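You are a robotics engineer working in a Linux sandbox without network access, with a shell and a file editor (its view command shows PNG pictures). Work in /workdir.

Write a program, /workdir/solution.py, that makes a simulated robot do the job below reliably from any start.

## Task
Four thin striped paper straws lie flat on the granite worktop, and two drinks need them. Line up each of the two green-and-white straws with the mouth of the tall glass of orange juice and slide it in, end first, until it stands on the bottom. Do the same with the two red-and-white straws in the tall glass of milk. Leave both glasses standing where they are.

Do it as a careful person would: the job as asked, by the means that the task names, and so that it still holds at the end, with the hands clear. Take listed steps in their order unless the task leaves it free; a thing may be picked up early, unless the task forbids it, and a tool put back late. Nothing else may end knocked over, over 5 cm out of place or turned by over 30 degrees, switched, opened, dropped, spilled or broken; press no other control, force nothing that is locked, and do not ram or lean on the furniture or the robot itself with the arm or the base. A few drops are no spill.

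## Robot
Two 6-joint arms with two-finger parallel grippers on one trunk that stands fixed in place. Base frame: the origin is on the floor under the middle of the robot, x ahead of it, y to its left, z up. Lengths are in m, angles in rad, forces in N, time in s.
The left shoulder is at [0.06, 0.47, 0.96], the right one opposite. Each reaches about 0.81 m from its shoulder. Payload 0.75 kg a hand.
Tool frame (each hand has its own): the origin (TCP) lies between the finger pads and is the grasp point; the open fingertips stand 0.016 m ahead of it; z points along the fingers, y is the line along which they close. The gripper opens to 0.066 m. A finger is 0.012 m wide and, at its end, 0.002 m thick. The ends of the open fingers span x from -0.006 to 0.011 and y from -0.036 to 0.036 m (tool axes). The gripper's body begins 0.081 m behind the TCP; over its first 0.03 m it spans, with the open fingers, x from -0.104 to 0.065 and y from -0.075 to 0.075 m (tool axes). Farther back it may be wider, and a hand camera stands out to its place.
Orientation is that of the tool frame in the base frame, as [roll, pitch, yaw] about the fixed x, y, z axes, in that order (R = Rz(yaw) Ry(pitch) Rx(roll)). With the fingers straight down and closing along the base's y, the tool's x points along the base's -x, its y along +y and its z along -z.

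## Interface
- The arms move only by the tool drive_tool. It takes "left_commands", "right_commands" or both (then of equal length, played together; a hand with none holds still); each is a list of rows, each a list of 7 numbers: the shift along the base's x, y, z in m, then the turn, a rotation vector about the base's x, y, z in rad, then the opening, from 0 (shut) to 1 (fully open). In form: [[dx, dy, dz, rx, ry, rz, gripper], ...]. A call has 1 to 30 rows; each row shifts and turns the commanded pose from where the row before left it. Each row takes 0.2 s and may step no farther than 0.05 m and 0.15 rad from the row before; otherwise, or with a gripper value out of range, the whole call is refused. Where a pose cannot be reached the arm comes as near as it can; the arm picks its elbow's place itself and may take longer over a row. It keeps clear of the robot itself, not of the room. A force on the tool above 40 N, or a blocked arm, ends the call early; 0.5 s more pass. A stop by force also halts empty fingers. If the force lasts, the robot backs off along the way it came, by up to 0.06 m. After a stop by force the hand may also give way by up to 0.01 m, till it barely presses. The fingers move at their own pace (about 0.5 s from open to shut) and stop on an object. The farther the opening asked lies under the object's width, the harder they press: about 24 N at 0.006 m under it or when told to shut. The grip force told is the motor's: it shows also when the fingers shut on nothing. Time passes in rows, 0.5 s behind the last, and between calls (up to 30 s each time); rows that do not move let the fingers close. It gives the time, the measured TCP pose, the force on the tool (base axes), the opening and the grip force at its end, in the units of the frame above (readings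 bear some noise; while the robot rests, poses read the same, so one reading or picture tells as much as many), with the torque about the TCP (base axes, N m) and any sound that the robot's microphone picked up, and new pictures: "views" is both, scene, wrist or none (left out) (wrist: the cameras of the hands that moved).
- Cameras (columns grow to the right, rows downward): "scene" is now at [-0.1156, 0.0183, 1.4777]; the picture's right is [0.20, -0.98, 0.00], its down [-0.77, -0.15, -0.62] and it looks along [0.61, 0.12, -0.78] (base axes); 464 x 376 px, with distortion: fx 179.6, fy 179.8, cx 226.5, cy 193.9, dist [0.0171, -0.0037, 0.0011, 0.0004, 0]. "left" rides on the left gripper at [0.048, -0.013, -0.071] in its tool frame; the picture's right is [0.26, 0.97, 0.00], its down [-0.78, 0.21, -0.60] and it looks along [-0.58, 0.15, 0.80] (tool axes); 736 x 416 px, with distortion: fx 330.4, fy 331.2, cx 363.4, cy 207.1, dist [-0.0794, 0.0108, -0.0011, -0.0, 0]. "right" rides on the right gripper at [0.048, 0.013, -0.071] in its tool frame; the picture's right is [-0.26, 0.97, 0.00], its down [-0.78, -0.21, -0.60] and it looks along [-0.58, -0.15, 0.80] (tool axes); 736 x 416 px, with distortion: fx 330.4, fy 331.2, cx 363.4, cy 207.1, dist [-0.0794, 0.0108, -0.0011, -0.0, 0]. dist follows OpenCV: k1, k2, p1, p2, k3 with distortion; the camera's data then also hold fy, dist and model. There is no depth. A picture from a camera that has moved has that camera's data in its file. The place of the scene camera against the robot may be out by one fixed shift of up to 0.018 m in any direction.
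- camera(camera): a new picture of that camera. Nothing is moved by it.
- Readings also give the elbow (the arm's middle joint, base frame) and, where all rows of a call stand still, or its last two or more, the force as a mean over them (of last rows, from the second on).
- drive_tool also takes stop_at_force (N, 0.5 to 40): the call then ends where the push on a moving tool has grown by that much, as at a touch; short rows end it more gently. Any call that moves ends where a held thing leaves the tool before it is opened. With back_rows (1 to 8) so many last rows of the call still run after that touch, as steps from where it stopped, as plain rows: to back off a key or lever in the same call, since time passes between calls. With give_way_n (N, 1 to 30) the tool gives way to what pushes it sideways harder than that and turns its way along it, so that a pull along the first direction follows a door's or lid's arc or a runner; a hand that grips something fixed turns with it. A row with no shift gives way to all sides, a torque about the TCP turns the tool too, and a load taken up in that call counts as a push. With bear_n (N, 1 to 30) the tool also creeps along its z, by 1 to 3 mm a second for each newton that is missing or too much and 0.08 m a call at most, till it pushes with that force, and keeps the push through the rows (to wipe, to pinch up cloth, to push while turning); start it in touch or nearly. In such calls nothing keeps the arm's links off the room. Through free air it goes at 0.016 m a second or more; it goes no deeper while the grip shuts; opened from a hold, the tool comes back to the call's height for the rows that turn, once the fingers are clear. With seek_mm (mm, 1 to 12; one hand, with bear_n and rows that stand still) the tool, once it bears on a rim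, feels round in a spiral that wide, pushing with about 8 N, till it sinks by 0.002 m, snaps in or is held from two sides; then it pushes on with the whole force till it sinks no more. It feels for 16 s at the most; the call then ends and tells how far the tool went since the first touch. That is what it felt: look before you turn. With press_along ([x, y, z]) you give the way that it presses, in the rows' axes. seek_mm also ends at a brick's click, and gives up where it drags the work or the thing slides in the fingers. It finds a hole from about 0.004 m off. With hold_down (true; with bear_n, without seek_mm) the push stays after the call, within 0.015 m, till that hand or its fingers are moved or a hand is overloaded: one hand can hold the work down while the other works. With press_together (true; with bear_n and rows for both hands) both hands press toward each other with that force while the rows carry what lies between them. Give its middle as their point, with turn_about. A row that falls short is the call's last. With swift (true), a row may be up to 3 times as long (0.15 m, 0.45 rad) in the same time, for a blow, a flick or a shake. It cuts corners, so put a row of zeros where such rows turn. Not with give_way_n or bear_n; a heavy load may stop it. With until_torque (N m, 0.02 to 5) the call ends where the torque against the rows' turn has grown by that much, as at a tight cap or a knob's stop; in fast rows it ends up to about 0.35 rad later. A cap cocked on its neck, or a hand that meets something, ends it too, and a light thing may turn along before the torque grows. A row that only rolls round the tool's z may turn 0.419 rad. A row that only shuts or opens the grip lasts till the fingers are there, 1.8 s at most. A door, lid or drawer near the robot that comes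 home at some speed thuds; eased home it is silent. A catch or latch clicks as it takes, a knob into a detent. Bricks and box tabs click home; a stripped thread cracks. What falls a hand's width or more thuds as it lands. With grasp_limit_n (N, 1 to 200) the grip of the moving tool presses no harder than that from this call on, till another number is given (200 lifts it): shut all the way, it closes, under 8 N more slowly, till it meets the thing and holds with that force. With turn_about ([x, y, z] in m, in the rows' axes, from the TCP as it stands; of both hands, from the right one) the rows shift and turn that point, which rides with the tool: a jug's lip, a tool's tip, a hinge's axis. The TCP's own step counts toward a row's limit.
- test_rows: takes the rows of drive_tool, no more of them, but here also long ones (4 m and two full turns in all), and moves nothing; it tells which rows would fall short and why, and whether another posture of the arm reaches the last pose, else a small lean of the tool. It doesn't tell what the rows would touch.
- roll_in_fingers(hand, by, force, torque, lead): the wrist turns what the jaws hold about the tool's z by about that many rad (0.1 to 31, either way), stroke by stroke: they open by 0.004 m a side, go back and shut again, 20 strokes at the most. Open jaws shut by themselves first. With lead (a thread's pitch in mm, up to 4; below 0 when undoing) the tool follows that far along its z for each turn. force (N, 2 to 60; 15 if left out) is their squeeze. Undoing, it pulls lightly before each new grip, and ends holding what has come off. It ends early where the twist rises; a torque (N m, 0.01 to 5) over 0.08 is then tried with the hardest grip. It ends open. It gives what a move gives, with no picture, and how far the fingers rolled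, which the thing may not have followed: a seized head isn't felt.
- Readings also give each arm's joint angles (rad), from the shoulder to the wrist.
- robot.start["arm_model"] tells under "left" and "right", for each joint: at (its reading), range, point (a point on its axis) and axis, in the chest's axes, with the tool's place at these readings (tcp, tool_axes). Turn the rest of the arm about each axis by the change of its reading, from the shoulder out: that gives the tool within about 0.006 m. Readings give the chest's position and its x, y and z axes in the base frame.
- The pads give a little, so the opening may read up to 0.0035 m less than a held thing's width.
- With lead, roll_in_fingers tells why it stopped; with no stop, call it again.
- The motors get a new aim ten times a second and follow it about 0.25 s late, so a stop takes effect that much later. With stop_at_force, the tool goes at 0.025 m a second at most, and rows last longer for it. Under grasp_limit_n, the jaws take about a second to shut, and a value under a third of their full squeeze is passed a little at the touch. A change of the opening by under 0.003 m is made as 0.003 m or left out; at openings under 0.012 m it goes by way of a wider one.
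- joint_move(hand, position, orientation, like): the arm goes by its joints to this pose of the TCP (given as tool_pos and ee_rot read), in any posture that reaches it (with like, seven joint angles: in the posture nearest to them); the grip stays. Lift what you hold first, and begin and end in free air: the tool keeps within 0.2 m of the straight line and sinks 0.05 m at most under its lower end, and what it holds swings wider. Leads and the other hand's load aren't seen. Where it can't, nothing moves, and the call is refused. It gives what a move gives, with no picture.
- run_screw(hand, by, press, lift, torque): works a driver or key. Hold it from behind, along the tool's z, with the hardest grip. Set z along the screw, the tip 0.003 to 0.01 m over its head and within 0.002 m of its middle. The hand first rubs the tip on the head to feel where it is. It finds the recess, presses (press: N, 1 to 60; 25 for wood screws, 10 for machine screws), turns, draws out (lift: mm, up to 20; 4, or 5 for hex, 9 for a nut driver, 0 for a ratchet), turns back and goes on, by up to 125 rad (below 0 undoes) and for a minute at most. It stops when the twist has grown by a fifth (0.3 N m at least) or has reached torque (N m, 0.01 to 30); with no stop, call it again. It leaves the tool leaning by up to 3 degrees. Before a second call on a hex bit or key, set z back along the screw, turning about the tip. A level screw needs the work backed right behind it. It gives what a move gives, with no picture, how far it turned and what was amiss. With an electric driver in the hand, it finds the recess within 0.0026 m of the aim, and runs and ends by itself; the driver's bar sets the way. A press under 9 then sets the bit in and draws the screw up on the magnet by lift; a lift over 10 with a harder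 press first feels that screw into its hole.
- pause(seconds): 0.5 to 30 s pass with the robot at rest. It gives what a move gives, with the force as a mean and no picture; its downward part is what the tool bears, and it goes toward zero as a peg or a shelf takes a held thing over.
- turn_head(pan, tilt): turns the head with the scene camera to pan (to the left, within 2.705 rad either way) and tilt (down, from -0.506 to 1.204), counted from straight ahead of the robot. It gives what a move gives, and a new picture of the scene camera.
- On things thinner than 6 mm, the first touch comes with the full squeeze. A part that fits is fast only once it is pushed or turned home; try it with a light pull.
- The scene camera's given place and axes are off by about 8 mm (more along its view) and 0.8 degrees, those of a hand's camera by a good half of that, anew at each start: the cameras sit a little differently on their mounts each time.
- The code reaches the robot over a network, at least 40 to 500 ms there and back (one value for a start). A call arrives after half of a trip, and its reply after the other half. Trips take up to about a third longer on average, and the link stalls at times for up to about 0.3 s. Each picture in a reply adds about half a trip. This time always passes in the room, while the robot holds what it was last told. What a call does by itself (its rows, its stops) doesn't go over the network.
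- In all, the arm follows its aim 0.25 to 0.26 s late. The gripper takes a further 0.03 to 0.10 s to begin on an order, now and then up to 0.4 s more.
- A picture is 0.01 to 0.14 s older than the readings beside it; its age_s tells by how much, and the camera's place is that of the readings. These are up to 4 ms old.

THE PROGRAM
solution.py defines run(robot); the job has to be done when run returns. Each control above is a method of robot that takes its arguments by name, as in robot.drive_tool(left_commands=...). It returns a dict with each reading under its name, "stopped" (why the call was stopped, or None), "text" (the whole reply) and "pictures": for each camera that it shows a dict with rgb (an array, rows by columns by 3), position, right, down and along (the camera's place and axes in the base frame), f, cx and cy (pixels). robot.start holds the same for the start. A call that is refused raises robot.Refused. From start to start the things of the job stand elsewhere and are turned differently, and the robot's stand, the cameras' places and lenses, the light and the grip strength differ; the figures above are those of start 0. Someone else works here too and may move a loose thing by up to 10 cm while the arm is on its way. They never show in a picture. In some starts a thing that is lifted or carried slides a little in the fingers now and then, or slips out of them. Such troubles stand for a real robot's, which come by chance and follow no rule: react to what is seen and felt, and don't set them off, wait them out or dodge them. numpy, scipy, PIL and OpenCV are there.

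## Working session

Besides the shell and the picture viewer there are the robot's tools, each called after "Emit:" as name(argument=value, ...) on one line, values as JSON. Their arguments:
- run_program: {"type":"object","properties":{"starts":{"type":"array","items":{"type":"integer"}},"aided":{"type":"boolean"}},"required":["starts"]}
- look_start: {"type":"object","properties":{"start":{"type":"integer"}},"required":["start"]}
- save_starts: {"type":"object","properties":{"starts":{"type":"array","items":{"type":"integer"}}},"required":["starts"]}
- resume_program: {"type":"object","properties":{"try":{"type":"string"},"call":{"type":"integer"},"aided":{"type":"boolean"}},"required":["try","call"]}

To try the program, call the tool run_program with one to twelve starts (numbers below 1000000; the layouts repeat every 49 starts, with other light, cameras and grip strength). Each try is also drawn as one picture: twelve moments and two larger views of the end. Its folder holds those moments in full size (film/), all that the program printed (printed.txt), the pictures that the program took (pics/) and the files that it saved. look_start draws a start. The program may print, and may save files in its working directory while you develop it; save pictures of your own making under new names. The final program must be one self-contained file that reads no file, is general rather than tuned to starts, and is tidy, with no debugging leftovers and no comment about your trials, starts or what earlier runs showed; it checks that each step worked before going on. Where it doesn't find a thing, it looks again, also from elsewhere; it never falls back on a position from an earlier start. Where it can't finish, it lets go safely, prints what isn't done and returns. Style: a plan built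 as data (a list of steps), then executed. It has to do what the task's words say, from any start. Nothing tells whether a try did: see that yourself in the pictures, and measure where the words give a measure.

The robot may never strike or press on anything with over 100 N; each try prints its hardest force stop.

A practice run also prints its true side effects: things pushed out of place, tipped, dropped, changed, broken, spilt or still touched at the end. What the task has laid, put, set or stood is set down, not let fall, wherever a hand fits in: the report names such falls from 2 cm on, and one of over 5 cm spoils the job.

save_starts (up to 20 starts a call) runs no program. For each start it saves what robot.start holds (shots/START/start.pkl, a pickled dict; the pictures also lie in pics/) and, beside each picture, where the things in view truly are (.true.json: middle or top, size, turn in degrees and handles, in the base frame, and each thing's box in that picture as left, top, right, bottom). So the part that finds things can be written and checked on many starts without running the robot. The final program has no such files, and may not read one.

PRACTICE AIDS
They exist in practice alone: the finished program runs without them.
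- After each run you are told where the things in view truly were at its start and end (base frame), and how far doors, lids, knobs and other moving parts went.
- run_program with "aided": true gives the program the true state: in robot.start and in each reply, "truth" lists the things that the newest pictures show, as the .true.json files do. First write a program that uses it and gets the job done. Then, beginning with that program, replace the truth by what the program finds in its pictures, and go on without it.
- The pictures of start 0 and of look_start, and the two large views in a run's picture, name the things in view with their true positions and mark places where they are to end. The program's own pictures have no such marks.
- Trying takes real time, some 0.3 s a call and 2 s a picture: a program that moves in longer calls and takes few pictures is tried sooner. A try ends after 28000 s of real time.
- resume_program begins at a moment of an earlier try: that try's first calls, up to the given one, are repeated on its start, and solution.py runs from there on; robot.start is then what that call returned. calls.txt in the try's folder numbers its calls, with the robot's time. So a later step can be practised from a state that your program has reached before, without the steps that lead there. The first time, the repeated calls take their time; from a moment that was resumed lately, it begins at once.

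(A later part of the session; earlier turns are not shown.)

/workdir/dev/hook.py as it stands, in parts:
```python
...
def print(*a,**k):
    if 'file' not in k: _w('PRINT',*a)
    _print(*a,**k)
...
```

```bash
cd /workdir && cat src/f_job.py
```

```text
# ---------------------------------------------------------------- doing the job

# Joint readings of the left arm; the right one mirrors them.
PARK = np.array([0.19, -0.52, 1.57, 0.0, 2.05, 0.19])
SURVEY = np.array([[-0.40, -0.37, 1.50, 0, 1.96, -0.35], [-0.82, 0.29, 0.81, 0, 1.89, 0.10],
                   [-0.74, 0.35, 0.65, 0, 1.74, -1.70], [-0.27, -0.17, 1.36, 0, 1.31, 2.70],
                   [-0.70, 0.39, 0.63, 0, 1.27, 2.40]])
# A firm grip flattens a paper straw, and a force limit acts too late on so thin a thing.
# Near shut, the fingers can aim only at twice their last opening less whole steps, and they
# squeeze fully if they rest on a thing wider than asked.  So a little more than their aim is
# asked, again and again, till that aim lies just under the straw's width.
PINCH_WIDTH, LOOSE_WIDTH, AIM_STEP, PINCH_TRIES, PINCH_FAULTS = 0.0055, 0.0057, 0.002, 45, 8
NEAR_OPENINGS, LEANING_OPENINGS = (0.013, 0.014, 0.015), (0.0105, 0.011, 0.0115)
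LEANING = 0.1  # From this slope of the line along which they close, the fingers count as leaning.
HOLDING_FORCE, DRAG_FORCE, FAINT_FORCE, GRIP_STIFFNESS = 1.0, 1.2, 0.5, 3800.0
# Shoulder and elbow begin to follow only once their reading lies this far over their command.
LAG_FORWARD = np.array([np.inf, 0.008, 0.005, np.inf, np.inf, np.inf])
LAG_BACKWARD = np.array([-np.inf, 0.037, 0.012, -np.inf, -np.inf, -np.inf])
STRETCHED = 0.7  # With the elbow straighter than this, a brisk move reads as a great force.
ATTEMPTS, MOST_DRAGS = 8, 3


def mirrored(joints, arm):
    side = SIDE[arm.hand]
    return joints * [side, 1, 1, side, 1, side]


def glass_outline(mouth, radius=GLASS_RADIUS):
    ring = radius * heading(np.arange(6) * np.pi / 3)
    return np.concatenate([mouth + ring, mouth + ring[::2] + (BOTTOM + 0.02 - RIM) * UP])


class Job:
    """The steps of the plan, and the moves and looks that they are made of."""

    def __init__(self, robot):
        self.robot = robot
        self.arms = [Arm(hand, robot.start) for hand in SIDE]
        self.scene = Scene(self.arms)
        self.worker, self.watcher = self.arms
        self.load_colour = None
        self.way = None
        self.trail = []  # the poses passed on the way down into a glass
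        self.used_eyes = []  # where the present stage has looked from
        self.swings = itertools.cycle([0.0, 0.2, 0.1])
        self.counted = dict.fromkeys(DRINKS, 0)

    # -- moves

    def move(self, arm, control, **arguments):
        """One call that moves this arm; anything but its plain end is trouble."""
        try:
            reply = getattr(self.robot, control)(**arguments)
            for each in self.arms:
                each.update(reply)
            fault = reply["stopped"] or ("out of reach" if "out of reach" in reply["text"] else None)
        except self.robot.Refused as refusal:
            fault = "refused, %s" % refusal
        if fault:
            arm.sent, arm.anchored = arm.read_joints, False
            raise Trouble("the %s arm stopped: %s" % (arm.hand, fault))

    def anchor(self, arm):
        """Command the arm to where it is, so that its command is known exactly."""
        arm.sent, arm.anchored = np.clip(arm.read_joints, JOINT_LOW, JOINT_HIGH), True
        position, axes, _, _ = forward(arm.hand, arm.sent)
        with contextlib.suppress(Trouble):
            self.move(arm, "joint_move", hand=arm.hand, position=position.tolist(),
                      orientation=Rotation.from_matrix(axes).as_euler("xyz").tolist(), like=arm.posture)

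    def send(self, arm, nodes, opening=None):
        """Command these joint readings one after the other; the tool goes straight between them."""
        arm.asked_opening = arm.asked_opening if opening is None else opening
        grip = float(min(arm.asked_opening / FULL_OPENING, 1.0))
        nodes = np.clip(nodes, JOINT_LOW - 0.04, JOINT_HIGH + 0.04)
        positions, axes, _, _ = forward(arm.hand, np.vstack([arm.sent, nodes]))
        rows = []
        for shift, spin in zip(np.diff(positions, axis=0), turn_between(axes[:-1], axes[1:])):
            count = int(max(np.linalg.norm(shift) / 0.04, np.linalg.norm(spin) / 0.13)) + 1
            rows += [(np.r_[shift, spin] / count).tolist() + [grip]] * count
        for first in range(0, len(rows), 30):
            self.move(arm, "drive_tool", **{arm.hand + "_commands": rows[first:first + 30]})
        arm.sent = nodes[-1]

    def grip(self, arm, opening):
        self.send(arm, [arm.sent], opening)

    def sweep(self, arm, nodes, opening=None):
        """Move evenly through these joint readings, in free air."""
        if not arm.anchored:
            self.anchor(arm)
        between = []
        for last, node in zip([arm.sent, *nodes], nodes):
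            positions, axes, _, _ = forward(arm.hand, along([last, node], 41))
            length = np.linalg.norm(np.diff(positions, axis=0), axis=1).max() * 40
            angle = np.linalg.norm(turn_between(axes[:-1], axes[1:]), axis=1).max() * 40
            rows = max(length / 0.039, angle / 0.128, np.abs(node - last).max() / 0.2)
            count = int(rows * (2 if min(last[2], node[2]) < STRETCHED else 1)) + 1
            between.extend(along([last, node], count + 1)[1:])
        self.send(arm, between, opening)

    def travel(self, arm, joints, opening=None):
        """Go to these true joint angles by a free way."""
        arm.asked_opening = arm.asked_opening if opening is None else opening
        self.sweep(arm, self.scene.route(arm, joints) - arm.errors[:6])

    def park(self, arm):
        joints = mirrored(PARK, arm) + arm.errors[:6]
        if np.abs(arm.joints - joints).max() > 0.2:
            self.travel(arm, joints, FULL_OPENING if arm.load is None else None)

    def nudge(self, arm, position, axes, lowering=False):
        """Move the command by what the tool lacks to this true pose, which makes up for its sag.

        First the play is taken up, within which friction keeps a joint from following.
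        """
        lack, lag = arm.lack(position, axes), arm.read_joints - arm.sent
        lag = np.where(lack > 0.003, np.minimum(lag, LAG_FORWARD), lag)
        if not lowering:
            lag = np.where(lack < -0.003, np.maximum(lag, LAG_BACKWARD), lag)
        taut = arm.read_joints - lag
        self.send(arm, [taut, taut + lack] if np.abs(taut - arm.sent).max() > 0.005 else [taut + lack])

    def settle(self, arm, position, axes, tries=3):
        """Nudge until the fingertips, or the free end of a held straw, are where they belong."""
        point = GRIP if arm.load is None else arm.load[1]
        for _ in range(tries):
            now, now_axes = arm.pose()
            miss = position + axes @ point - now - now_axes @ point
            if np.hypot(*miss[:2]) < 0.002 and abs(miss[2]) < 0.008:
                break
            self.nudge(arm, position, axes)

    def rise(self, arm, height):
        """Bring the fingertips straight up to this height over the worktop."""
        position, axes = arm.pose()
        self.nudge(arm, np.r_[position[:2], TOP + FINGERTIP + height], axes)

    def feel_down(self, arm, position, axes, depth=0.01):
        """Lower the tool till it bears on something or is `depth` past this pose, then ease off.

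        Gives the height over the pose at which it stopped.
        """
        height, followed, stalls = arm.pose()[0][2] - position[2], None, 0
        for _ in range(20):
            self.nudge(arm, position + (height - 0.0035) * UP, axes, lowering=True)
            last, height = height, arm.pose()[0][2] - position[2]
            stalls = stalls + 1 if last - height < 0.0012 else 0
            if followed is None or stalls == 0 or height > last + 0.002:
                followed = arm.sent
            if height < -depth:
                return height
            if stalls >= (2 if height < 0.008 else 3):
                self.send(arm, [followed])
                return height
        raise Trouble("the %s hand does not come down" % arm.hand)

    def lower_to_top(self, arm, position, axes):
        self.settle(arm, position + 0.012 * approach(axes), axes)
        if self.feel_down(arm, position, axes) > 0.01:
            raise Trouble("the fingers met something over the worktop")

    def feels_straw(self, arm):
        for _ in range(3):
            if arm.squeeze > FAINT_FORCE:
                return True
            self.grip(arm, arm.asked_opening)
        return False

    def raise_command(self, arm, height):
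        position, axes, _, _ = forward(arm.hand, arm.sent)
        self.send(arm, [inverse(arm.hand, position + height * UP, axes)])

    def ease_off(self, arm):
        """Take the weight off the fingertips, till they no longer drag on the worktop."""
        ceiling = arm.pose()[0][2] + 0.0005
        for _ in range(6):
            if arm.squeeze < DRAG_FORCE or arm.pose()[0][2] > ceiling:
                return
            self.raise_command(arm, 0.003)

    def narrow(self, arm, narrowest):
        """Close the fingers to the one aim that lies within a step over this opening."""
        aim = narrowest + (2 * arm.opening - narrowest) % AIM_STEP
        with contextlib.suppress(Trouble):  # A grip that grazes the straw is told as a loss.
            self.grip(arm, min(max(aim + 0.0008, PINCH_WIDTH), arm.opening - 0.0032))

    def close_on_straw(self, arm):
        """Square the straw between the fingers without pressing it, then press it lightly.

        Leaning fingers wedge the straw while one of them drags, so they are kept just off the worktop.
        """
        floor, leaning = arm.fingertip_height, abs(arm.pose()[1][2, 1]) > LEANING
        wider = itertools.cycle(LEANING_OPENINGS if leaning else NEAR_OPENINGS)
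        squared, dragging, faults = False, False, 0
        self.ease_off(arm)
        for _ in range(PINCH_TRIES):
            self.narrow(arm, PINCH_WIDTH - 0.001 if squared and not dragging else LOOSE_WIDTH)
            spare, lifted = arm.opening - PINCH_WIDTH, arm.fingertip_height - floor
            empty = spare < -0.00055 and arm.squeeze < FAINT_FORCE
            dragging, too_high = leaning and lifted < 0.0002, lifted > 0.0014
            squared = (squared or (spare < 0.00085 and not dragging)) and not empty
            if spare > 0.00035:
                self.ease_off(arm)
            elif lifted < 0.0018 and arm.squeeze > max(HOLDING_FORCE, (spare + 0.0002) * GRIP_STIFFNESS):
                return
            faults += empty or too_high
            if faults > PINCH_FAULTS:
                break
            self.grip(arm, next(wider))
            if too_high:
                position, axes = arm.pose()
                self.nudge(arm, position - 0.002 * UP, axes, lowering=True)
                dragging = True
            elif dragging:
                self.raise_command(arm, 0.0015)
        raise Trouble("the fingers missed the straw")

    def lift_straw(self, arm, position, axes):
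        for _ in range(2):
            self.rise(arm, 0.025)
            if self.feels_straw(arm):
                return
            # A straw that hangs on faintly is not to fall; one that stayed behind is wedged in anew.
            self.feel_down(arm, position, axes)
        raise Trouble("the straw did not come up with the fingers")

    # -- looks

    def picture(self, arm):
        picture = self.robot.camera(camera=arm.hand)["pictures"][arm.hand]
        view = View(arm, picture, self.scene.other(arm))
        if self.scene.worktop:
            self.scene.worktop.add(view)
        return view

    def look_at(self, arm, points, other_poses=()):
        """A picture of these points, from a place that this stage has not used yet."""
        self.travel(arm, self.scene.viewpoint(arm, points, other_poses, self.used_eyes), FULL_OPENING)
        view = self.picture(arm)
        self.used_eyes = self.used_eyes[-2:] + [view.eye]
        return view

    def look_around(self):
        """Pictures of the whole worktop from both hands, from other places each time."""
        views, shift = [], next(self.swings) * np.array([1, -0.3, 0, 0, 0, -1])
        for arm in self.arms:
            self.park(self.scene.other(arm))
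            for joints in SURVEY + shift:
                self.travel(arm, mirrored(joints, arm) + arm.errors[:6], FULL_OPENING)
                views.append(self.picture(arm))
        return views

    def note_lying(self, views, colour):
        """Bring the list of lying straws up to date with these views."""
        straws = []
        for straw in self.scene.lying[colour]:
            refined = refine_lying(views, colour, straw)
            if refined is not None or straw_shown(views, colour, straw)[1] < 0.25:
                straws.append(straw if refined is None else refined)
        self.scene.lying[colour] = []
        for straw in straws + find_lying(views, colour):
            if not any(same_straw(straw, known) for known in self.scene.lying[colour]):
                self.scene.lying[colour].append(straw)

    def note_glass(self, views, drink):
        """Bring a glass's place up to date; gives how far it has shifted, or None if it is not seen."""
        mouth = find_glass(views, drink, self.scene.glasses[drink])
        if mouth is None:
            return None
        shift, self.scene.glasses[drink] = mouth - self.scene.glasses[drink], mouth
        self.scene.standing[drink] = [ends + shift for ends in self.scene.standing[drink]]
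        return shift

    def note_standing(self, views, colour):
        drink, most = DRINKS[colour], 2 - len(self.scene.lying[colour])
        straws = find_standing(views, colour, self.scene.glasses[drink], most)
        self.counted[colour] = len(straws)
        # Straws that were put in but are not seen now are still kept clear of.
        unseen = self.scene.standing[drink] if len(straws) < most else []
        self.scene.standing[drink] = straws + unseen[:2]

    def held_straw(self):
        position, axes = self.worker.pose()
        return position + self.worker.load @ axes.T

    def find_load(self, seen, above=0.0):
        """The straw in the worker's fingers, by the watcher's view and the worker's own, or None."""
        views = [seen, self.picture(self.worker)]
        return find_held(views, self.load_colour, self.worker.pose(), self.worker.load, above)

    def measure_load(self, seen):
        """Bring the straw's place in the fingers up to date; gives how far it has shifted."""
        load = self.find_load(seen, OVER_DRINK)
        if load is None:
            raise Trouble("the straw is not seen in the fingers")
        shift, self.worker.load = np.abs(load - self.worker.load).max(), load
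        return shift

    def holds_straw(self):
        """Tell by the squeeze or, where that is too faint, by a look."""
        arm = self.worker
        if arm.load is not None and not self.feels_straw(arm):
            arm.load = self.find_load(self.look_at(self.watcher, along(self.held_straw(), 9)))
        return arm.load is not None

    def sight_straw(self, grasp, position, axes, straw):
        """Correct a grasp's pose, and the straw's ends, by a picture from close over them."""
        view = self.picture(grasp.arm)
        seen = refine_lying([view], self.load_colour, straw)
        if seen is None or distance_to_segment(along(seen, 9)[1:-1], straw).max() > 0.008:
            self.note_lying([view], self.load_colour)
            raise Trouble("the straw is not where it was")
        swing = about(2, np.cross(unit(straw[1] - straw[0]), unit(seen[1] - seen[0]))[2])
        return seen[0] + swing @ (position - straw[0]), swing @ axes, seen

    # -- steps

    def unfold(self):
        for arm in self.arms:
            park = mirrored(PARK, arm)
            self.sweep(arm, [np.r_[arm.joints[0], park[1:5], arm.joints[5]], park], FULL_OPENING)

    def survey(self):
        self.scene.worktop = None
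        views = self.look_around()
        self.scene.worktop = Worktop(self.arms, views)
        glasses = {drink: find_glass(views, drink) for drink in DRINKS.values()}
        if any(mouth is None for mouth in glasses.values()):
            raise Trouble("a glass was not found")
        self.scene.glasses = glasses
        self.scene.lying = {colour: find_lying(views, colour) for colour in DRINKS}

    def inspect_glass(self, colour):
        if self.worker.load is not None:
            return
        mouth = self.scene.glasses[DRINKS[colour]]
        points = np.r_[glass_outline(mouth), glass_outline(mouth + 0.06 * UP, 0.05)[:6]]
        views = [self.look_at(arm, points) for arm in self.arms]
        self.note_glass(views, DRINKS[colour])
        self.note_standing(views, colour)

    def take_stock(self, colour):
        """Search for a straw that is neither lying, nor held, nor standing where it was seen."""
        def missing():
            return 2 - len(self.scene.lying[colour]) - self.counted[colour] - (self.worker.load is not None)

        if missing() > 0 and self.worker.load is None:
            self.inspect_glass(colour)
            if missing() > 0:
                views = self.look_around()
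                for each, drink in DRINKS.items():
                    self.note_glass(views, drink)
                    self.note_lying(views, each)

    def choose_grasp(self, colour):
        """The best grasp, or None; a straw that only leaning fingers reach well is first drawn nearer."""
        for drags in itertools.count():
            if not self.scene.lying[colour]:
                raise Trouble("no %s straw was found on the worktop" % colour)
            self.withdraw()
            grasp = self.scene.best_grasp(self.scene.lying[colour], DRINKS[colour], self.arms)
            if grasp is None or abs(grasp.pose[1][2, 1]) < LEANING or drags == MOST_DRAGS:
                return grasp
            shift = self.scene.best_drag(grasp)
            if shift is None:
                return grasp
            self.drag(grasp, colour, shift)

    def pick_up(self, colour):
        if self.worker.load is not None:
            if self.load_colour == colour:
                return
            self.lay_down()
        grasp = self.choose_grasp(colour)
        if grasp is not None:
            self.pinch(grasp, colour)
            return
        grasps = [grasp for arm in self.arms for straw in self.scene.lying[colour]
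                  for grasp in self.scene.grasps(arm, straw, (0.03, 0.06, 0.09))]
        if not grasps:
            raise Trouble("no %s straw is within reach" % colour)
        self.pinch(min(grasps, key=lambda grasp: grasp.cost), colour)
        self.lay_down()
        raise Trouble("the straw first had to be laid within better reach")

    def straddle(self, grasp, colour):
        """Set the fingers down on either side of the straw; gives the pose that this takes."""
        arm, scene = grasp.arm, self.scene
        self.worker, self.watcher, self.load_colour = arm, scene.other(arm), colour
        (position, axes), straw = grasp.pose, grasp.straw
        scene.failed_pinches.append(position)
        self.travel(arm, arm.solve(position + HOVER * approach(axes), axes), LOOK_OPENING)
        for height in (HOVER, 0.025):
            self.settle(arm, position + height * approach(axes), axes, 2)
            position, axes, straw = self.sight_straw(grasp, position, axes, straw)
        arm.asked_opening = PINCH_OPENING
        # Of leaning fingers only the lower one can push the straw, so it is set down nearer to it.
        position = position + 0.009 * axes[2, 1] * axes[:, 1]
        self.lower_to_top(arm, position, axes)
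        self.grip(arm, NEAR_OPENINGS[0])
        if abs(axes[2, 1]) > LEANING:
            self.feel_down(arm, position, axes)  # Closing has lifted the lower one of leaning fingers.
        return position, axes

    def drag(self, grasp, colour, shift):
        """Draw a straw over the worktop, loose between the fingers."""
        arm, scene = grasp.arm, self.scene
        self.straddle(grasp, colour)
        self.narrow(arm, LOOSE_WIDTH)
        rows = [(shift / 15).tolist() + [0, 0, 0, arm.asked_opening / FULL_OPENING]] * 15
        self.move(arm, "drive_tool", bear_n=2, press_along=[0, 0, -1], **{arm.hand + "_commands": rows})
        arm.sent, arm.anchored = arm.read_joints, False
        self.grip(arm, NEAR_OPENINGS[0])
        self.rise(arm, HOVER + 0.01)
        scene.failed_pinches.pop()
        swept = np.r_[along(grasp.straw, 6), along(grasp.straw + shift, 6)]
        self.note_lying([self.look_at(arm, swept)], colour)

    def pinch(self, grasp, colour):
        arm, scene = grasp.arm, self.scene
        position, axes = self.straddle(grasp, colour)
        self.close_on_straw(arm)
        self.lift_straw(arm, position, axes)
        arm.load = grasp.load
        scene.lying[colour] = [each for each in scene.lying[colour] if each is not grasp.straw]
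        scene.failed_pinches.pop()
        self.rise(arm, HOVER + 0.01)

    def lay_down(self):
        arm, colour = self.worker, self.load_colour
        self.park(self.watcher)
        position, axes = self.scene.resting_place(arm, arm.load, DRINKS[colour])
        self.travel(arm, arm.solve(position + HOVER * UP, axes))
        self.settle(arm, position + 0.03 * UP, axes)
        self.lower_to_top(arm, position, axes)
        self.scene.lying[colour].append(position + arm.load @ axes.T)
        self.grip(arm, LOOK_OPENING)
        arm.load = None
        self.rise(arm, HOVER + 0.01)
        self.note_lying([self.picture(arm)], colour)

    def line_up(self, colour):
        arm, scene, drink = self.worker, self.scene, DRINKS[colour]
        self.park(self.watcher)
        way = self.way = scene.insertion(arm, arm.load, drink)
        if way is None:
            self.lay_down()
            raise Trouble("the straw does not go in as it was held")
        self.travel(arm, arm.solve(*way.pose(arm.load, 0.0)))
        self.settle(arm, *way.pose(arm.load, 0.0))
        points = np.r_[glass_outline(scene.glasses[drink]), along(self.held_straw(), 7)[2:],
                       way.feet[1] + np.outer([0.08, 0.11, 0.14], unit(way.leans[1]))]
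        ahead = [arm.solve(*way.pose(arm.load, 1.0)), arm.solve(*way.retreat(arm.load))]
        seen = self.look_at(self.watcher, points, ahead)
        shift, slip = self.note_glass([seen], drink), self.measure_load(seen)
        if shift is None:
            self.note_glass([self.look_at(self.watcher, glass_outline(scene.glasses[drink], 0.12))], drink)
        if shift is None or np.linalg.norm(shift) > 0.01:
            raise Trouble("the glass of %s is not where it was" % drink)
        if slip > 0.02:
            raise Trouble("the straw has shifted in the fingers")
        way.feet += shift
        self.settle(arm, *way.pose(arm.load, 0.0))

    def descend(self, shares):
        for share in shares:
            self.trail.append(self.worker.pose())
            self.settle(self.worker, *self.way.pose(self.worker.load, share), 2)

    def foot_in_glass(self, drink):
        return np.linalg.norm((self.held_straw()[1] - self.scene.glasses[drink])[:2]) < BORE_RADIUS + 0.002

    def enter(self, colour):
        self.descend((0.1, 0.25))
        seen = self.picture(self.watcher)
        shift, slip = self.note_glass([seen], DRINKS[colour]), self.measure_load(seen)
        if slip > 0.02 or (shift is not None and np.linalg.norm(shift) > 0.01):
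            raise Trouble("the straw or the glass has shifted")
        if not self.foot_in_glass(DRINKS[colour]):
            raise Trouble("the straw has missed the mouth")

    def slide_down(self):
        arm = self.worker
        self.descend((0.45, 0.65, 0.82, 0.93))
        with contextlib.suppress(Trouble):  # On the bottom the straw may slide in the fingers.
            self.feel_down(arm, *self.way.pose(arm.load, 1.0), depth=0.0)
        self.measure_load(self.picture(self.watcher))
        if self.held_straw()[1, 2] > BOTTOM + 0.014:
            raise Trouble("the straw stopped short of the bottom")

    def let_go(self, colour):
        arm = self.worker
        self.scene.standing[DRINKS[colour]].append(self.held_straw()[::-1])
        position, axes = arm.pose()
        self.send(arm, [arm.sent] * 3, RELEASE_OPENING)
        arm.load, self.trail = None, []
        self.nudge(arm, position + self.way.withdrawal, axes)
        self.grip(arm, FULL_OPENING)

    def check_standing(self, colour, count):
        self.note_standing([self.picture(arm) for arm in self.arms], colour)
        if self.counted[colour] < count:
            raise Trouble("the straw is not seen standing in the glass")

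    def withdraw(self):
        for arm in (self.worker, self.watcher):
            self.park(arm)

    # -- after trouble

    def recover(self):
        """Bring the working hand back into free air, and find out whether it has its straw."""
        arm = self.worker
        while self.trail:
            self.settle(arm, *self.trail.pop(), 1 if self.trail else 3)
        if arm.pose()[0][2] < TOP + HOVER:
            if arm.load is None:
                self.grip(arm, PINCH_OPENING)
            self.rise(arm, HOVER + 0.01)
        self.holds_straw()

    def give_up(self):
        if self.worker.load is not None:
            self.lay_down()

    def attempt(self, name, action, *arguments):
        """Do one step; tells whether it worked."""
        try:
            getattr(self, action)(*arguments)
        except Trouble as trouble:
            print("%s: %s" % (name, trouble))
            return False
        return True

    def carry_out(self, stage):
        """Do a stage's steps, from the first one again after trouble; tells whether it is done."""
        self.used_eyes = []
        for _ in range(ATTEMPTS):
            for step in stage.steps:
                if not self.attempt(stage.name, *step):
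                    break
                if step is stage.steps[-1] or (stage.count and self.counted[stage.colour] >= stage.count):
                    return True
            self.attempt(stage.name, "recover")
        self.attempt(stage.name, "give_up")
        return False


@dataclass
class Stage:
    """Steps to be done in order; they end early once `count` straws of `colour` stand in their glass."""
    name: str
    steps: list
    colour: str = None
    count: int = 0


def build_plan():
    def straw_steps(colour, count):
        return [("take_stock", colour), ("pick_up", colour), ("line_up", colour), ("enter", colour),
                ("slide_down",), ("let_go", colour), ("check_standing", colour, count)]

    plan = [Stage("raise the hands", [("unfold",)]), Stage("survey the worktop", [("survey",)])]
    plan += [Stage("stand %s straw %d in the %s" % (colour, count, drink),
                   straw_steps(colour, count), colour, count)
             for colour, drink in DRINKS.items() for count in (1, 2)]
    plan += [Stage("see both %s straws in the %s" % (colour, drink),
                   [("inspect_glass", colour)] + straw_steps(colour, 2), colour, 2)
             for colour, drink in DRINKS.items()]
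    return plan + [Stage("take the hands clear", [("withdraw",)])]


def run(robot):
    job = Job(robot)
    for stage in build_plan():
        if (stage.count and not job.scene.glasses) or not job.carry_out(stage):
            print("not done:", stage.name)
```

Emit:
run_program(starts=[424,425,426,427,428,429,430,431,432,433,434,435])

```text
start 424: the program ran to its end; ended at 371 s after 273 calls; force stops 0; side effects: none; picture: runs/050_start424/film.png
truly, at the start (base frame, m): paper straw middle [0.555, 0.247, 0.903], turned 18.0 degrees; glass top [0.594, 0.163, 0.914], turned -174.0 degrees; paper straw middle [0.371, 0.111, 0.903], turned 29.0 degrees; paper straw middle [0.354, -0.115, 0.903], turned -85.0 degrees; glass top [0.586, 0.006, 0.914], turned -132.0 degrees; paper straw middle [0.507, -0.115, 0.903], turned -20.0 degrees; tall glass middle [0.586, 0.006, 0.975], turned -132.0 degrees; top island storage unit drawer middle [0.502, -0.12, 0.78], slid to 0.0 (shut 0.0, open 0.475); tall glass middle [0.594, 0.163, 0.975], turned -174.0 degrees; dial middle [0.61, -0.33, 0.948], turned to 0.0 degrees (shut 0.0, open 355.0)
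truly, at the end (base frame, m): paper straw middle [0.582, 0.17, 1.009], turned -60.0 degrees; glass top [0.594, 0.163, 0.914], turned -174.0 degrees; paper straw middle [0.611, 0.165, 1.011], turned 8.0 degrees; paper straw middle [0.597, 0.018, 1.011], turned 49.0 degrees; glass top [0.586, 0.006, 0.914], turned -132.0 degrees; paper straw middle [0.583, -0.004, 1.008], turned 98.0 degrees
truly, parts that move: top island storage unit drawer slides from 0 (shut) to 475 (open) mm: 0 at the start, 0 to 0 on the way, 0 at the end; dial turns from 0 (shut) to 355 (open) degrees: 0 at the start, 0 to 0 on the way, 0 at the end; kitchen scale tare button slides from 0 (shut) to 2 (open) mm: -0 at the start, -0 to -0 on the way, -0 at the end; peeler swivel turns from -30 (shut) to 30 (open) degrees: 18.7 at the start, 18.7 to 18.7 on the way, 18.7 at the end; second island storage unit drawer slides from 0 (shut) to 475 (open) mm: 0 at the start, 0 to 0 on the way, 0 at the end

start 425: the program ran to its end; ended at 439 s after 327 calls; force stops 0; side effects: none; picture: runs/050_start425/film.png
truly, at the start (base frame, m): paper straw middle [0.55, 0.3, 0.903], turned -90.0 degrees; glass top [0.625, 0.173, 0.914], turned -81.0 degrees; paper straw middle [0.496, 0.209, 0.903], turned 108.0 degrees; paper straw middle [0.41, 0.025, 0.903], turned -36.0 degrees; glass top [0.618, -0.005, 0.914], turned 56.0 degrees; paper straw middle [0.411, -0.17, 0.903], turned 38.0 degrees; tall glass middle [0.625, 0.173, 0.975], turned -81.0 degrees; tall glass middle [0.618, -0.005, 0.975], turned 56.0 degrees; top island storage unit drawer middle [0.552, -0.07, 0.78], slid to 0.0 (shut 0.0, open 0.475)
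truly, at the end (base frame, m): paper straw middle [0.608, 0.173, 1.011], turned 25.0 degrees; glass top [0.625, 0.173, 0.914], turned -81.0 degrees; paper straw middle [0.635, 0.161, 1.011], turned -41.0 degrees; paper straw middle [0.633, -0.012, 1.011], turned 166.0 degrees; glass top [0.618, -0.005, 0.914], turned 56.0 degrees; paper straw middle [0.604, -0.009, 1.009], turned 54.0 degrees
truly, parts that move: top island storage unit drawer slides from 0 (shut) to 475 (open) mm: 0 at the start, 0 to 0 on the way, 0 at the end; dial turns from 0 (shut) to 355 (open) degrees: 0 at the start, 0 to 0 on the way, 0 at the end; kitchen scale tare button slides from 0 (shut) to 2 (open) mm: -0 at the start, -0 to -0 on the way, -0 at the end; peeler swivel turns from -30 (shut) to 30 (open) degrees: 18.7 at the start, 18.7 to 18.7 on the way, 18.7 at the end; second island storage unit drawer slides from 0 (shut) to 475 (open) mm: 0 at the start, 0 to 0 on the way, 0 at the end

start 426: the program ran to its end; ended at 438 s after 292 calls; force stops 0; side effects: none; picture: runs/050_start426/film.png
truly, at the start (base frame, m): paper straw middle [0.474, 0.242, 0.903], turned 101.0 degrees; glass top [0.594, 0.094, 0.914], turned -34.0 degrees; paper straw middle [0.336, 0.265, 0.903], turned -104.0 degrees; paper straw middle [0.312, -0.196, 0.903], turned 82.0 degrees; glass top [0.557, -0.093, 0.914], turned 0.0 degrees; paper straw middle [0.509, -0.211, 0.903], turned -167.0 degrees; tall glass middle [0.557, -0.093, 0.975], turned 0.0 degrees; tall glass middle [0.594, 0.094, 0.975], turned -34.0 degrees; top island storage unit drawer middle [0.502, -0.12, 0.78], slid to 0.0 (shut 0.0, open 0.475); top island utensil unit drawer middle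 [0.502, 0.98, 0.78], slid to 0.0 (shut 0.0, open 0.475); dial middle [0.61, -0.33, 0.948], turned to 0.0 degrees (shut 0.0, open 355.0)
truly, at the end (base frame, m): paper straw middle [0.596, 0.107, 1.009], turned -130.0 degrees; glass top [0.594, 0.094, 0.914], turned -34.0 degrees; paper straw middle [0.603, 0.081, 1.01], turned -53.0 degrees; paper straw middle [0.567, -0.079, 1.011], turned -125.0 degrees; glass top [0.557, -0.093, 0.914], turned 0.0 degrees; paper straw middle [0.563, -0.104, 1.008], turned -42.0 degrees
truly, parts that move: top island storage unit drawer slides from 0 (shut) to 475 (open) mm: 0 at the start, 0 to 0 on the way, 0 at the end; top island utensil unit drawer slides from 0 (shut) to 475 (open) mm: 0 at the start, 0 to 0 on the way, 0 at the end; dial turns from 0 (shut) to 355 (open) degrees: 0 at the start, 0 to 0 on the way, 0 at the end; kitchen scale tare button slides from 0 (shut) to 2 (open) mm: -0 at the start, -0 to -0 on the way, -0 at the end; right island crockery cupboard door turns from 0 (shut) to 108 (open) degrees: 0 at the start, 0 to 0 on the way, 0 at the end; peeler swivel turns from -30 (shut) to 30 (open) degrees: 18.7 at the start, 18.7 to 18.7 on the way, 18.7 at the end; second island storage unit drawer slides from 0 (shut) to 475 (open) mm: 0 at the start, 0 to 0 on the way, 0 at the end; third island storage unit drawer slides from 0 (shut) to 475 (open) mm: 0 at the start, 0 to 0 on the way, 0 at the end

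start 427: the program ran to its end; ended at 557 s after 360 calls; force stops 0; side effects: none; picture: runs/050_start427/film.png
truly, at the start (base frame, m): paper straw middle [0.588, 0.199, 0.903], turned -179.0 degrees; glass top [0.612, 0.133, 0.914], turned 91.0 degrees; paper straw middle [0.41, 0.191, 0.903], turned 70.0 degrees; paper straw middle [0.409, -0.012, 0.903], turned -66.0 degrees; glass top [0.603, 0.004, 0.914], turned 1.0 degrees; paper straw middle [0.479, -0.21, 0.903], turned 111.0 degrees; tall glass middle [0.603, 0.004, 0.975], turned 1.0 degrees; tall glass middle [0.612, 0.133, 0.975], turned 91.0 degrees; top island storage unit drawer middle [0.552, -0.07, 0.78], slid to 0.0 (shut 0.0, open 0.475)
truly, at the end (base frame, m): paper straw middle [0.604, 0.122, 1.009], turned -102.0 degrees; glass top [0.612, 0.133, 0.914], turned 91.0 degrees; paper straw middle [0.628, 0.129, 1.011], turned 173.0 degrees; paper straw middle [0.618, -0.004, 1.011], turned 158.0 degrees; glass top [0.603, 0.004, 0.914], turned 1.0 degrees; paper straw middle [0.593, -0.005, 1.009], turned -115.0 degrees
truly, parts that move: top island storage unit drawer slides from 0 (shut) to 475 (open) mm: 0 at the start, 0 to 0 on the way, 0 at the end; dial turns from 0 (shut) to 355 (open) degrees: 0 at the start, 0 to 0 on the way, 0 at the end; kitchen scale tare button slides from 0 (shut) to 2 (open) mm: -0 at the start, -0 to -0 on the way, -0 at the end; second island storage unit drawer slides from 0 (shut) to 475 (open) mm: 0 at the start, 0 to 0 on the way, 0 at the end; peeler swivel turns from -30 (shut) to 30 (open) degrees: 18.7 at the start, 18.7 to 18.7 on the way, 18.7 at the end; third island storage unit drawer slides from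 0 (shut) to 475 (open) mm: 0 at the start, 0 to 0 on the way, 0 at the end

start 428: the program ran to its end; ended at 428 s after 266 calls; force stops 0; side effects: none; picture: runs/050_start428/film.png
truly, at the start (base frame, m): paper straw middle [0.382, 0.304, 0.903], turned 156.0 degrees; glass top [0.584, 0.047, 0.914], turned -171.0 degrees; paper straw middle [0.389, 0.134, 0.903], turned 156.0 degrees; paper straw middle [0.382, -0.131, 0.903], turned -159.0 degrees; glass top [0.447, -0.003, 0.914], turned -167.0 degrees; paper straw middle [0.507, -0.291, 0.903], turned 111.0 degrees; tall glass middle [0.447, -0.003, 0.975], turned -167.0 degrees; tall glass middle [0.584, 0.047, 0.975], turned -171.0 degrees; top island storage unit drawer middle [0.502, -0.12, 0.78], slid to 0.0 (shut 0.0, open 0.475); dial middle [0.61, -0.33, 0.948], turned to 0.0 degrees (shut 0.0, open 355.0); kitchen timer middle [0.61, -0.33, 0.917], turned -80.0 degrees
truly, at the end (base frame, m): paper straw middle [0.591, 0.032, 1.011], turned -60.0 degrees; glass top [0.584, 0.047, 0.914], turned -171.0 degrees; paper straw middle [0.581, 0.058, 1.008], turned 74.0 degrees; paper straw middle [0.436, -0.016, 1.01], turned -168.0 degrees; glass top [0.447, -0.003, 0.914], turned -167.0 degrees; paper straw middle [0.452, 0.013, 1.011], turned 68.0 degrees
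truly, parts that move: top island storage unit drawer slides from 0 (shut) to 475 (open) mm: 0 at the start, 0 to 0 on the way, 0 at the end; dial turns from 0 (shut) to 355 (open) degrees: 0 at the start, 0 to 0 on the way, 0 at the end; kitchen scale tare button slides from 0 (shut) to 2 (open) mm: -0 at the start, -0 to -0 on the way, -0 at the end; right island crockery cupboard door turns from 0 (shut) to 108 (open) degrees: 0 at the start, 0 to 0 on the way, 0 at the end; peeler swivel turns from -30 (shut) to 30 (open) degrees: 18.7 at the start, 18.7 to 18.7 on the way, 18.7 at the end; second island storage unit drawer slides from 0 (shut) to 475 (open) mm: 0 at the start, 0 to 0 on the way, 0 at the end; third island storage unit drawer slides from 0 (shut) to 475 (open) mm: 0 at the start, 0 to 0 on the way, 0 at the end

start 429: the program ran to its end; ended at 416 s after 301 calls; force stops 0; side effects: none; picture: runs/050_start429/film.png
truly, at the start (base frame, m): paper straw middle [0.522, 0.185, 0.903], turned -76.0 degrees; glass top [0.617, 0.196, 0.914], turned 112.0 degrees; paper straw middle [0.419, 0.289, 0.903], turned 53.0 degrees; paper straw middle [0.445, -0.023, 0.903], turned 64.0 degrees; glass top [0.549, -0.021, 0.914], turned 43.0 degrees; paper straw middle [0.389, -0.221, 0.903], turned 150.0 degrees; tall glass middle [0.549, -0.021, 0.975], turned 43.0 degrees; tall glass middle [0.617, 0.196, 0.975], turned 112.0 degrees; top island storage unit drawer middle [0.502, -0.12, 0.78], slid to 0.0 (shut 0.0, open 0.475); dial middle [0.61, -0.33, 0.948], turned to 0.0 degrees (shut 0.0, open 355.0); kitchen timer middle [0.61, -0.33, 0.917], turned -80.0 degrees
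truly, at the end (base frame, m): paper straw middle [0.604, 0.203, 1.009], turned -64.0 degrees; glass top [0.617, 0.196, 0.914], turned 112.0 degrees; paper straw middle [0.634, 0.195, 1.011], turned 2.0 degrees; paper straw middle [0.544, -0.04, 1.011], turned 37.0 degrees; glass top [0.549, -0.021, 0.914], turned 43.0 degrees; paper straw middle [0.554, -0.005, 1.011], turned -119.0 degrees
truly, parts that move: top island storage unit drawer slides from 0 (shut) to 475 (open) mm: 0 at the start, 0 to 0 on the way, 0 at the end; dial turns from 0 (shut) to 355 (open) degrees: 0 at the start, 0 to 0 on the way, 0 at the end; kitchen scale tare button slides from 0 (shut) to 2 (open) mm: -0 at the start, -0 to -0 on the way, -0 at the end; peeler swivel turns from -30 (shut) to 30 (open) degrees: 18.7 at the start, 18.7 to 18.7 on the way, 18.7 at the end; second island storage unit drawer slides from 0 (shut) to 475 (open) mm: 0 at the start, 0 to 0 on the way, 0 at the end; third island storage unit drawer slides from 0 (shut) to 475 (open) mm: 0 at the start, 0 to 0 on the way, 0 at the end

start 430: the program ran to its end; ended at 494 s after 358 calls; force stops 0; side effects: none; picture: runs/050_start430/film.png
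truly, at the start (base frame, m): paper straw middle [0.5, 0.3, 0.903], turned -90.0 degrees; glass top [0.607, 0.151, 0.914], turned -175.0 degrees; paper straw middle [0.441, 0.277, 0.903], turned -103.0 degrees; paper straw middle [0.345, -0.111, 0.903], turned 106.0 degrees; glass top [0.581, -0.049, 0.914], turned 133.0 degrees; paper straw middle [0.453, -0.179, 0.903], turned -93.0 degrees; tall glass middle [0.607, 0.151, 0.975], turned -175.0 degrees; tall glass middle [0.581, -0.049, 0.975], turned 133.0 degrees; top island storage unit drawer middle [0.502, -0.07, 0.78], slid to 0.0 (shut 0.0, open 0.475); dial middle [0.61, -0.28, 0.948], turned to 0.0 degrees (shut 0.0, open 355.0); kitchen timer middle [0.61, -0.28, 0.917], turned -80.0 degrees; vegetable peeler middle [0.757, 0.21, 0.943], turned -150.0 degrees
truly, at the end (base frame, m): paper straw middle [0.592, 0.145, 1.01], turned -127.0 degrees; glass top [0.607, 0.151, 0.914], turned -175.0 degrees; paper straw middle [0.623, 0.144, 1.011], turned -12.0 degrees; paper straw middle [0.591, -0.035, 1.011], turned 48.0 degrees; glass top [0.581, -0.049, 0.914], turned 133.0 degrees; paper straw middle [0.567, -0.061, 1.011], turned 3.0 degrees
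truly, parts that move: top island storage unit drawer slides from 0 (shut) to 475 (open) mm: 0 at the start, 0 to 0 on the way, 0 at the end; dial turns from 0 (shut) to 355 (open) degrees: 0 at the start, 0 to 0 on the way, 0 at the end; kitchen scale tare button slides from 0 (shut) to 2 (open) mm: -0 at the start, -0 to -0 on the way, -0 at the end; second island storage unit drawer slides from 0 (shut) to 475 (open) mm: 0 at the start, 0 to 0 on the way, 0 at the end; peeler swivel turns from -30 (shut) to 30 (open) degrees: 18.7 at the start, 18.7 to 18.7 on the way, 18.7 at the end; third island storage unit drawer slides from 0 (shut) to 475 (open) mm: 0 at the start, 0 to 0 on the way, 0 at the end

start 431: the program ran to its end; ended at 404 s after 297 calls; force stops 0; side effects: none; picture: runs/050_start431/film.png
truly, at the start (base frame, m): paper straw middle [0.495, 0.274, 0.903], turned -91.0 degrees; glass top [0.645, 0.011, 0.914], turned 47.0 degrees; paper straw middle [0.404, 0.126, 0.903], turned 163.0 degrees; paper straw middle [0.335, -0.158, 0.903], turned -90.0 degrees; glass top [0.404, 0.004, 0.914], turned -81.0 degrees; paper straw middle [0.539, -0.167, 0.903], turned 52.0 degrees; tall glass middle [0.404, 0.004, 0.975], turned -81.0 degrees; top island storage unit drawer middle [0.502, -0.12, 0.78], slid to 0.0 (shut 0.0, open 0.475); tall glass middle [0.645, 0.011, 0.975], turned 47.0 degrees; dial middle [0.61, -0.33, 0.948], turned to 0.0 degrees (shut 0.0, open 355.0); kitchen timer middle [0.61, -0.33, 0.917], turned -80.0 degrees
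truly, at the end (base frame, m): paper straw middle [0.66, 0.003, 1.011], turned -34.0 degrees; glass top [0.645, 0.011, 0.914], turned 47.0 degrees; paper straw middle [0.633, 0.022, 1.01], turned 104.0 degrees; paper straw middle [0.409, 0.02, 1.011], turned 71.0 degrees; glass top [0.404, 0.004, 0.914], turned -81.0 degrees; paper straw middle [0.411, -0.006, 1.009], turned 146.0 degrees
truly, parts that move: top island storage unit drawer slides from 0 (shut) to 475 (open) mm: 0 at the start, 0 to 0 on the way, 0 at the end; dial turns from 0 (shut) to 355 (open) degrees: 0 at the start, 0 to 0 on the way, 0 at the end; kitchen scale tare button slides from 0 (shut) to 2 (open) mm: -0 at the start, -0 to -0 on the way, -0 at the end; peeler swivel turns from -30 (shut) to 30 (open) degrees: 18.7 at the start, 18.7 to 18.7 on the way, 18.7 at the end; second island storage unit drawer slides from 0 (shut) to 475 (open) mm: 0 at the start, 0 to 0 on the way, 0 at the end; right island crockery cupboard door turns from 0 (shut) to 108 (open) degrees: 0 at the start, 0 to 0 on the way, 0 at the end; third island storage unit drawer slides from 0 (shut) to 475 (open) mm: 0 at the start, 0 to 0 on the way, 0 at the end

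start 432: the program ran to its end; ended at 448 s after 337 calls; force stops 0; side effects: none; picture: runs/050_start432/film.png
truly, at the start (base frame, m): paper straw middle [0.385, 0.23, 0.903], turned 93.0 degrees; glass top [0.399, 0.064, 0.914], turned 34.0 degrees; paper straw middle [0.438, 0.23, 0.903], turned -84.0 degrees; paper straw middle [0.35, -0.207, 0.903], turned 7.0 degrees; glass top [0.548, -0.043, 0.914], turned -59.0 degrees; paper straw middle [0.564, -0.196, 0.903], turned 179.0 degrees; tall glass middle [0.399, 0.064, 0.975], turned 34.0 degrees; tall glass middle [0.548, -0.043, 0.975], turned -59.0 degrees; top island storage unit drawer middle [0.502, -0.12, 0.78], slid to 0.0 (shut 0.0, open 0.475); dial middle [0.61, -0.33, 0.948], turned to 0.0 degrees (shut 0.0, open 355.0)
truly, at the end (base frame, m): paper straw middle [0.409, 0.052, 1.011], turned -56.0 degrees; glass top [0.399, 0.064, 0.914], turned 35.0 degrees; paper straw middle [0.389, 0.078, 1.01], turned 88.0 degrees; paper straw middle [0.56, -0.031, 1.011], turned -136.0 degrees; glass top [0.548, -0.043, 0.914], turned -59.0 degrees; paper straw middle [0.546, -0.058, 1.009], turned -63.0 degrees
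truly, parts that move: top island storage unit drawer slides from 0 (shut) to 475 (open) mm: 0 at the start, 0 to 0 on the way, 0 at the end; dial turns from 0 (shut) to 355 (open) degrees: 0 at the start, 0 to 0 on the way, 0 at the end; kitchen scale tare button slides from 0 (shut) to 2 (open) mm: -0 at the start, -0 to -0 on the way, -0 at the end; second island storage unit drawer slides from 0 (shut) to 475 (open) mm: 0 at the start, 0 to 0 on the way, 0 at the end

start 433: the program ran to its end; ended at 433 s after 294 calls; force stops 0; side effects: none; picture: runs/050_start433/film.png
truly, at the start (base frame, m): paper straw middle [0.389, 0.223, 0.903], turned 105.0 degrees; glass top [0.541, 0.046, 0.914], turned 104.0 degrees; paper straw middle [0.36, 0.005, 0.903], turned 31.0 degrees; paper straw middle [0.382, -0.16, 0.903], turned -94.0 degrees; glass top [0.51, -0.045, 0.914], turned -95.0 degrees; paper straw middle [0.522, -0.238, 0.903], turned 0.0 degrees; tall glass middle [0.51, -0.045, 0.975], turned -95.0 degrees; tall glass middle [0.541, 0.046, 0.975], turned 104.0 degrees; top island storage unit drawer middle [0.502, -0.22, 0.78], slid to 0.0 (shut 0.0, open 0.475)
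truly, at the end (base frame, m): paper straw middle [0.556, 0.04, 1.01], turned 161.0 degrees; glass top [0.541, 0.046, 0.914], turned 104.0 degrees; paper straw middle [0.536, 0.058, 1.008], turned -105.0 degrees; paper straw middle [0.514, -0.029, 1.011], turned -109.0 degrees; glass top [0.51, -0.045, 0.914], turned -95.0 degrees; paper straw middle [0.498, -0.057, 1.01], turned -170.0 degrees
truly, parts that move: top island storage unit drawer slides from 0 (shut) to 475 (open) mm: 0 at the start, 0 to 0 on the way, 0 at the end; dial turns from 0 (shut) to 355 (open) degrees: 0 at the start, 0 to 0 on the way, 0 at the end; kitchen scale tare button slides from 0 (shut) to 2 (open) mm: -0 at the start, -0 to -0 on the way, -0 at the end; peeler swivel turns from -30 (shut) to 30 (open) degrees: 18.7 at the start, 18.7 to 18.7 on the way, 18.7 at the end; second island storage unit drawer slides from 0 (shut) to 475 (open) mm: 0 at the start, 0 to 0 on the way, 0 at the end

start 434: the program ran to its end; ended at 534 s after 379 calls; force stops 0; side effects: none; picture: runs/050_start434/film.png
truly, at the start (base frame, m): paper straw middle [0.56, 0.241, 0.903], turned 174.0 degrees; glass top [0.577, 0.039, 0.914], turned -4.0 degrees; paper straw middle [0.362, 0.089, 0.903], turned -159.0 degrees; paper straw middle [0.465, -0.227, 0.903], turned -2.0 degrees; glass top [0.427, -0.12, 0.914], turned -119.0 degrees; paper straw middle [0.5, -0.18, 0.903], turned 0.0 degrees; tall glass middle [0.427, -0.12, 0.975], turned -119.0 degrees; tall glass middle [0.577, 0.039, 0.975], turned -4.0 degrees; top island storage unit drawer middle [0.502, -0.12, 0.78], slid to 0.0 (shut 0.0, open 0.475); banana peel middle [0.682, 0.484, 0.936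], turned -90.0 degrees; dial middle [0.61, -0.33, 0.948], turned to 0.0 degrees (shut 0.0, open 355.0); carrot middle [0.769, 0.716, 0.914], turned 164.0 degrees; kitchen timer middle [0.61, -0.33, 0.917], turned -80.0 degrees; carrot end middle [0.757, 0.678, 0.91], turned -93.0 degrees
truly, at the end (base frame, m): paper straw middle [0.593, 0.035, 1.011], turned -1.0 degrees; glass top [0.577, 0.039, 0.914], turned -4.0 degrees; paper straw middle [0.565, 0.028, 1.01], turned -104.0 degrees; paper straw middle [0.442, -0.113, 1.011], turned 17.0 degrees; glass top [0.427, -0.12, 0.914], turned -119.0 degrees; paper straw middle [0.413, -0.112, 1.01], turned 116.0 degrees
truly, parts that move: top island storage unit drawer slides from 0 (shut) to 475 (open) mm: 0 at the start, 0 to 0 on the way, 0 at the end; dial turns from 0 (shut) to 355 (open) degrees: 0 at the start, 0 to 0 on the way, 0 at the end; kitchen scale tare button slides from 0 (shut) to 2 (open) mm: -0 at the start, -0 to -0 on the way, -0 at the end; peeler swivel turns from -30 (shut) to 30 (open) degrees: 18.7 at the start, 18.7 to 18.7 on the way, 18.7 at the end; second island storage unit drawer slides from 0 (shut) to 475 (open) mm: 0 at the start, 0 to 0 on the way, 0 at the end; third island storage unit drawer slides from 0 (shut) to 475 (open) mm: 0 at the start, 0 to 0 on the way, 0 at the end

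start 435: the program ran to its end; ended at 461 s after 301 calls; force stops 0; side effects: none; picture: runs/050_start435/film.png
truly, at the start (base frame, m): paper straw middle [0.478, 0.252, 0.903], turned -88.0 degrees; glass top [0.479, 0.098, 0.914], turned -72.0 degrees; paper straw middle [0.375, 0.149, 0.903], turned 118.0 degrees; paper straw middle [0.444, -0.164, 0.903], turned 143.0 degrees; glass top [0.438, -0.033, 0.914], turned 91.0 degrees; paper straw middle [0.431, -0.282, 0.903], turned -156.0 degrees; tall glass middle [0.479, 0.098, 0.975], turned -72.0 degrees; tall glass middle [0.438, -0.033, 0.975], turned 91.0 degrees; top island storage unit drawer middle [0.502, -0.17, 0.78], slid to 0.0 (shut 0.0, open 0.475)
truly, at the end (base frame, m): paper straw middle [0.47, 0.086, 1.01], turned 80.0 degrees; glass top [0.479, 0.098, 0.914], turned -72.0 degrees; paper straw middle [0.495, 0.094, 1.011], turned 0.0 degrees; paper straw middle [0.452, -0.024, 1.011], turned -148.0 degrees; glass top [0.438, -0.033, 0.914], turned 91.0 degrees; paper straw middle [0.43, -0.042, 1.008], turned -99.0 degrees
truly, parts that move: top island storage unit drawer slides from 0 (shut) to 475 (open) mm: 0 at the start, 0 to 0 on the way, 0 at the end; dial turns from 0 (shut) to 355 (open) degrees: 0 at the start, 0 to 0 on the way, 0 at the end; kitchen scale tare button slides from 0 (shut) to 2 (open) mm: -0 at the start, -0 to -0 on the way, -0 at the end; right island crockery cupboard door turns from 0 (shut) to 108 (open) degrees: 0 at the start, 0 to 0 on the way, 0 at the end; peeler swivel turns from -30 (shut) to 30 (open) degrees: 18.7 at the start, 18.7 to 18.7 on the way, 18.7 at the end; second island storage unit drawer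 slides from 0 (shut) to 475 (open) mm: 0 at the start, 0 to 0 on the way, 0 at the end; third island storage unit drawer slides from 0 (shut) to 475 (open) mm: 0 at the start, 0 to 0 on the way, 0 at the end
```

```bash
cd /workdir && md5sum solution.py && for d in runs/050_start*; do echo "== $d: $(cat $d/printed.txt 2>/dev/null | head -10)"; done
```

```text
9c44579890ae770c3e00e4dec1eb7f5b  solution.py
== runs/050_start424: 
== runs/050_start425: 
== runs/050_start426: 
== runs/050_start427: 
== runs/050_start428: 
== runs/050_start429: 
== runs/050_start430: 
== runs/050_start431: 
== runs/050_start432: 
== runs/050_start433: 
== runs/050_start434: 
== runs/050_start435: 
```

```bash
cd /workdir && ls runs/050_start424 runs/050_start424/film && python3 -c "
from PIL import Image
im=Image.open('runs/050_start424/film.png');print(im.size)"
```

```text
runs/050_start424:
calls.txt
film
film.png
pics
printed.txt
solution.py

runs/050_start424/film:
00_0s.png
01_24s.png
02_54s.png
03_78s.png
04_100s.png
05_119s.png
06_147s.png
07_175s.png
08_223s.png
09_263s.png
10_330s.png
11_371s.png
(1280, 1000)
```

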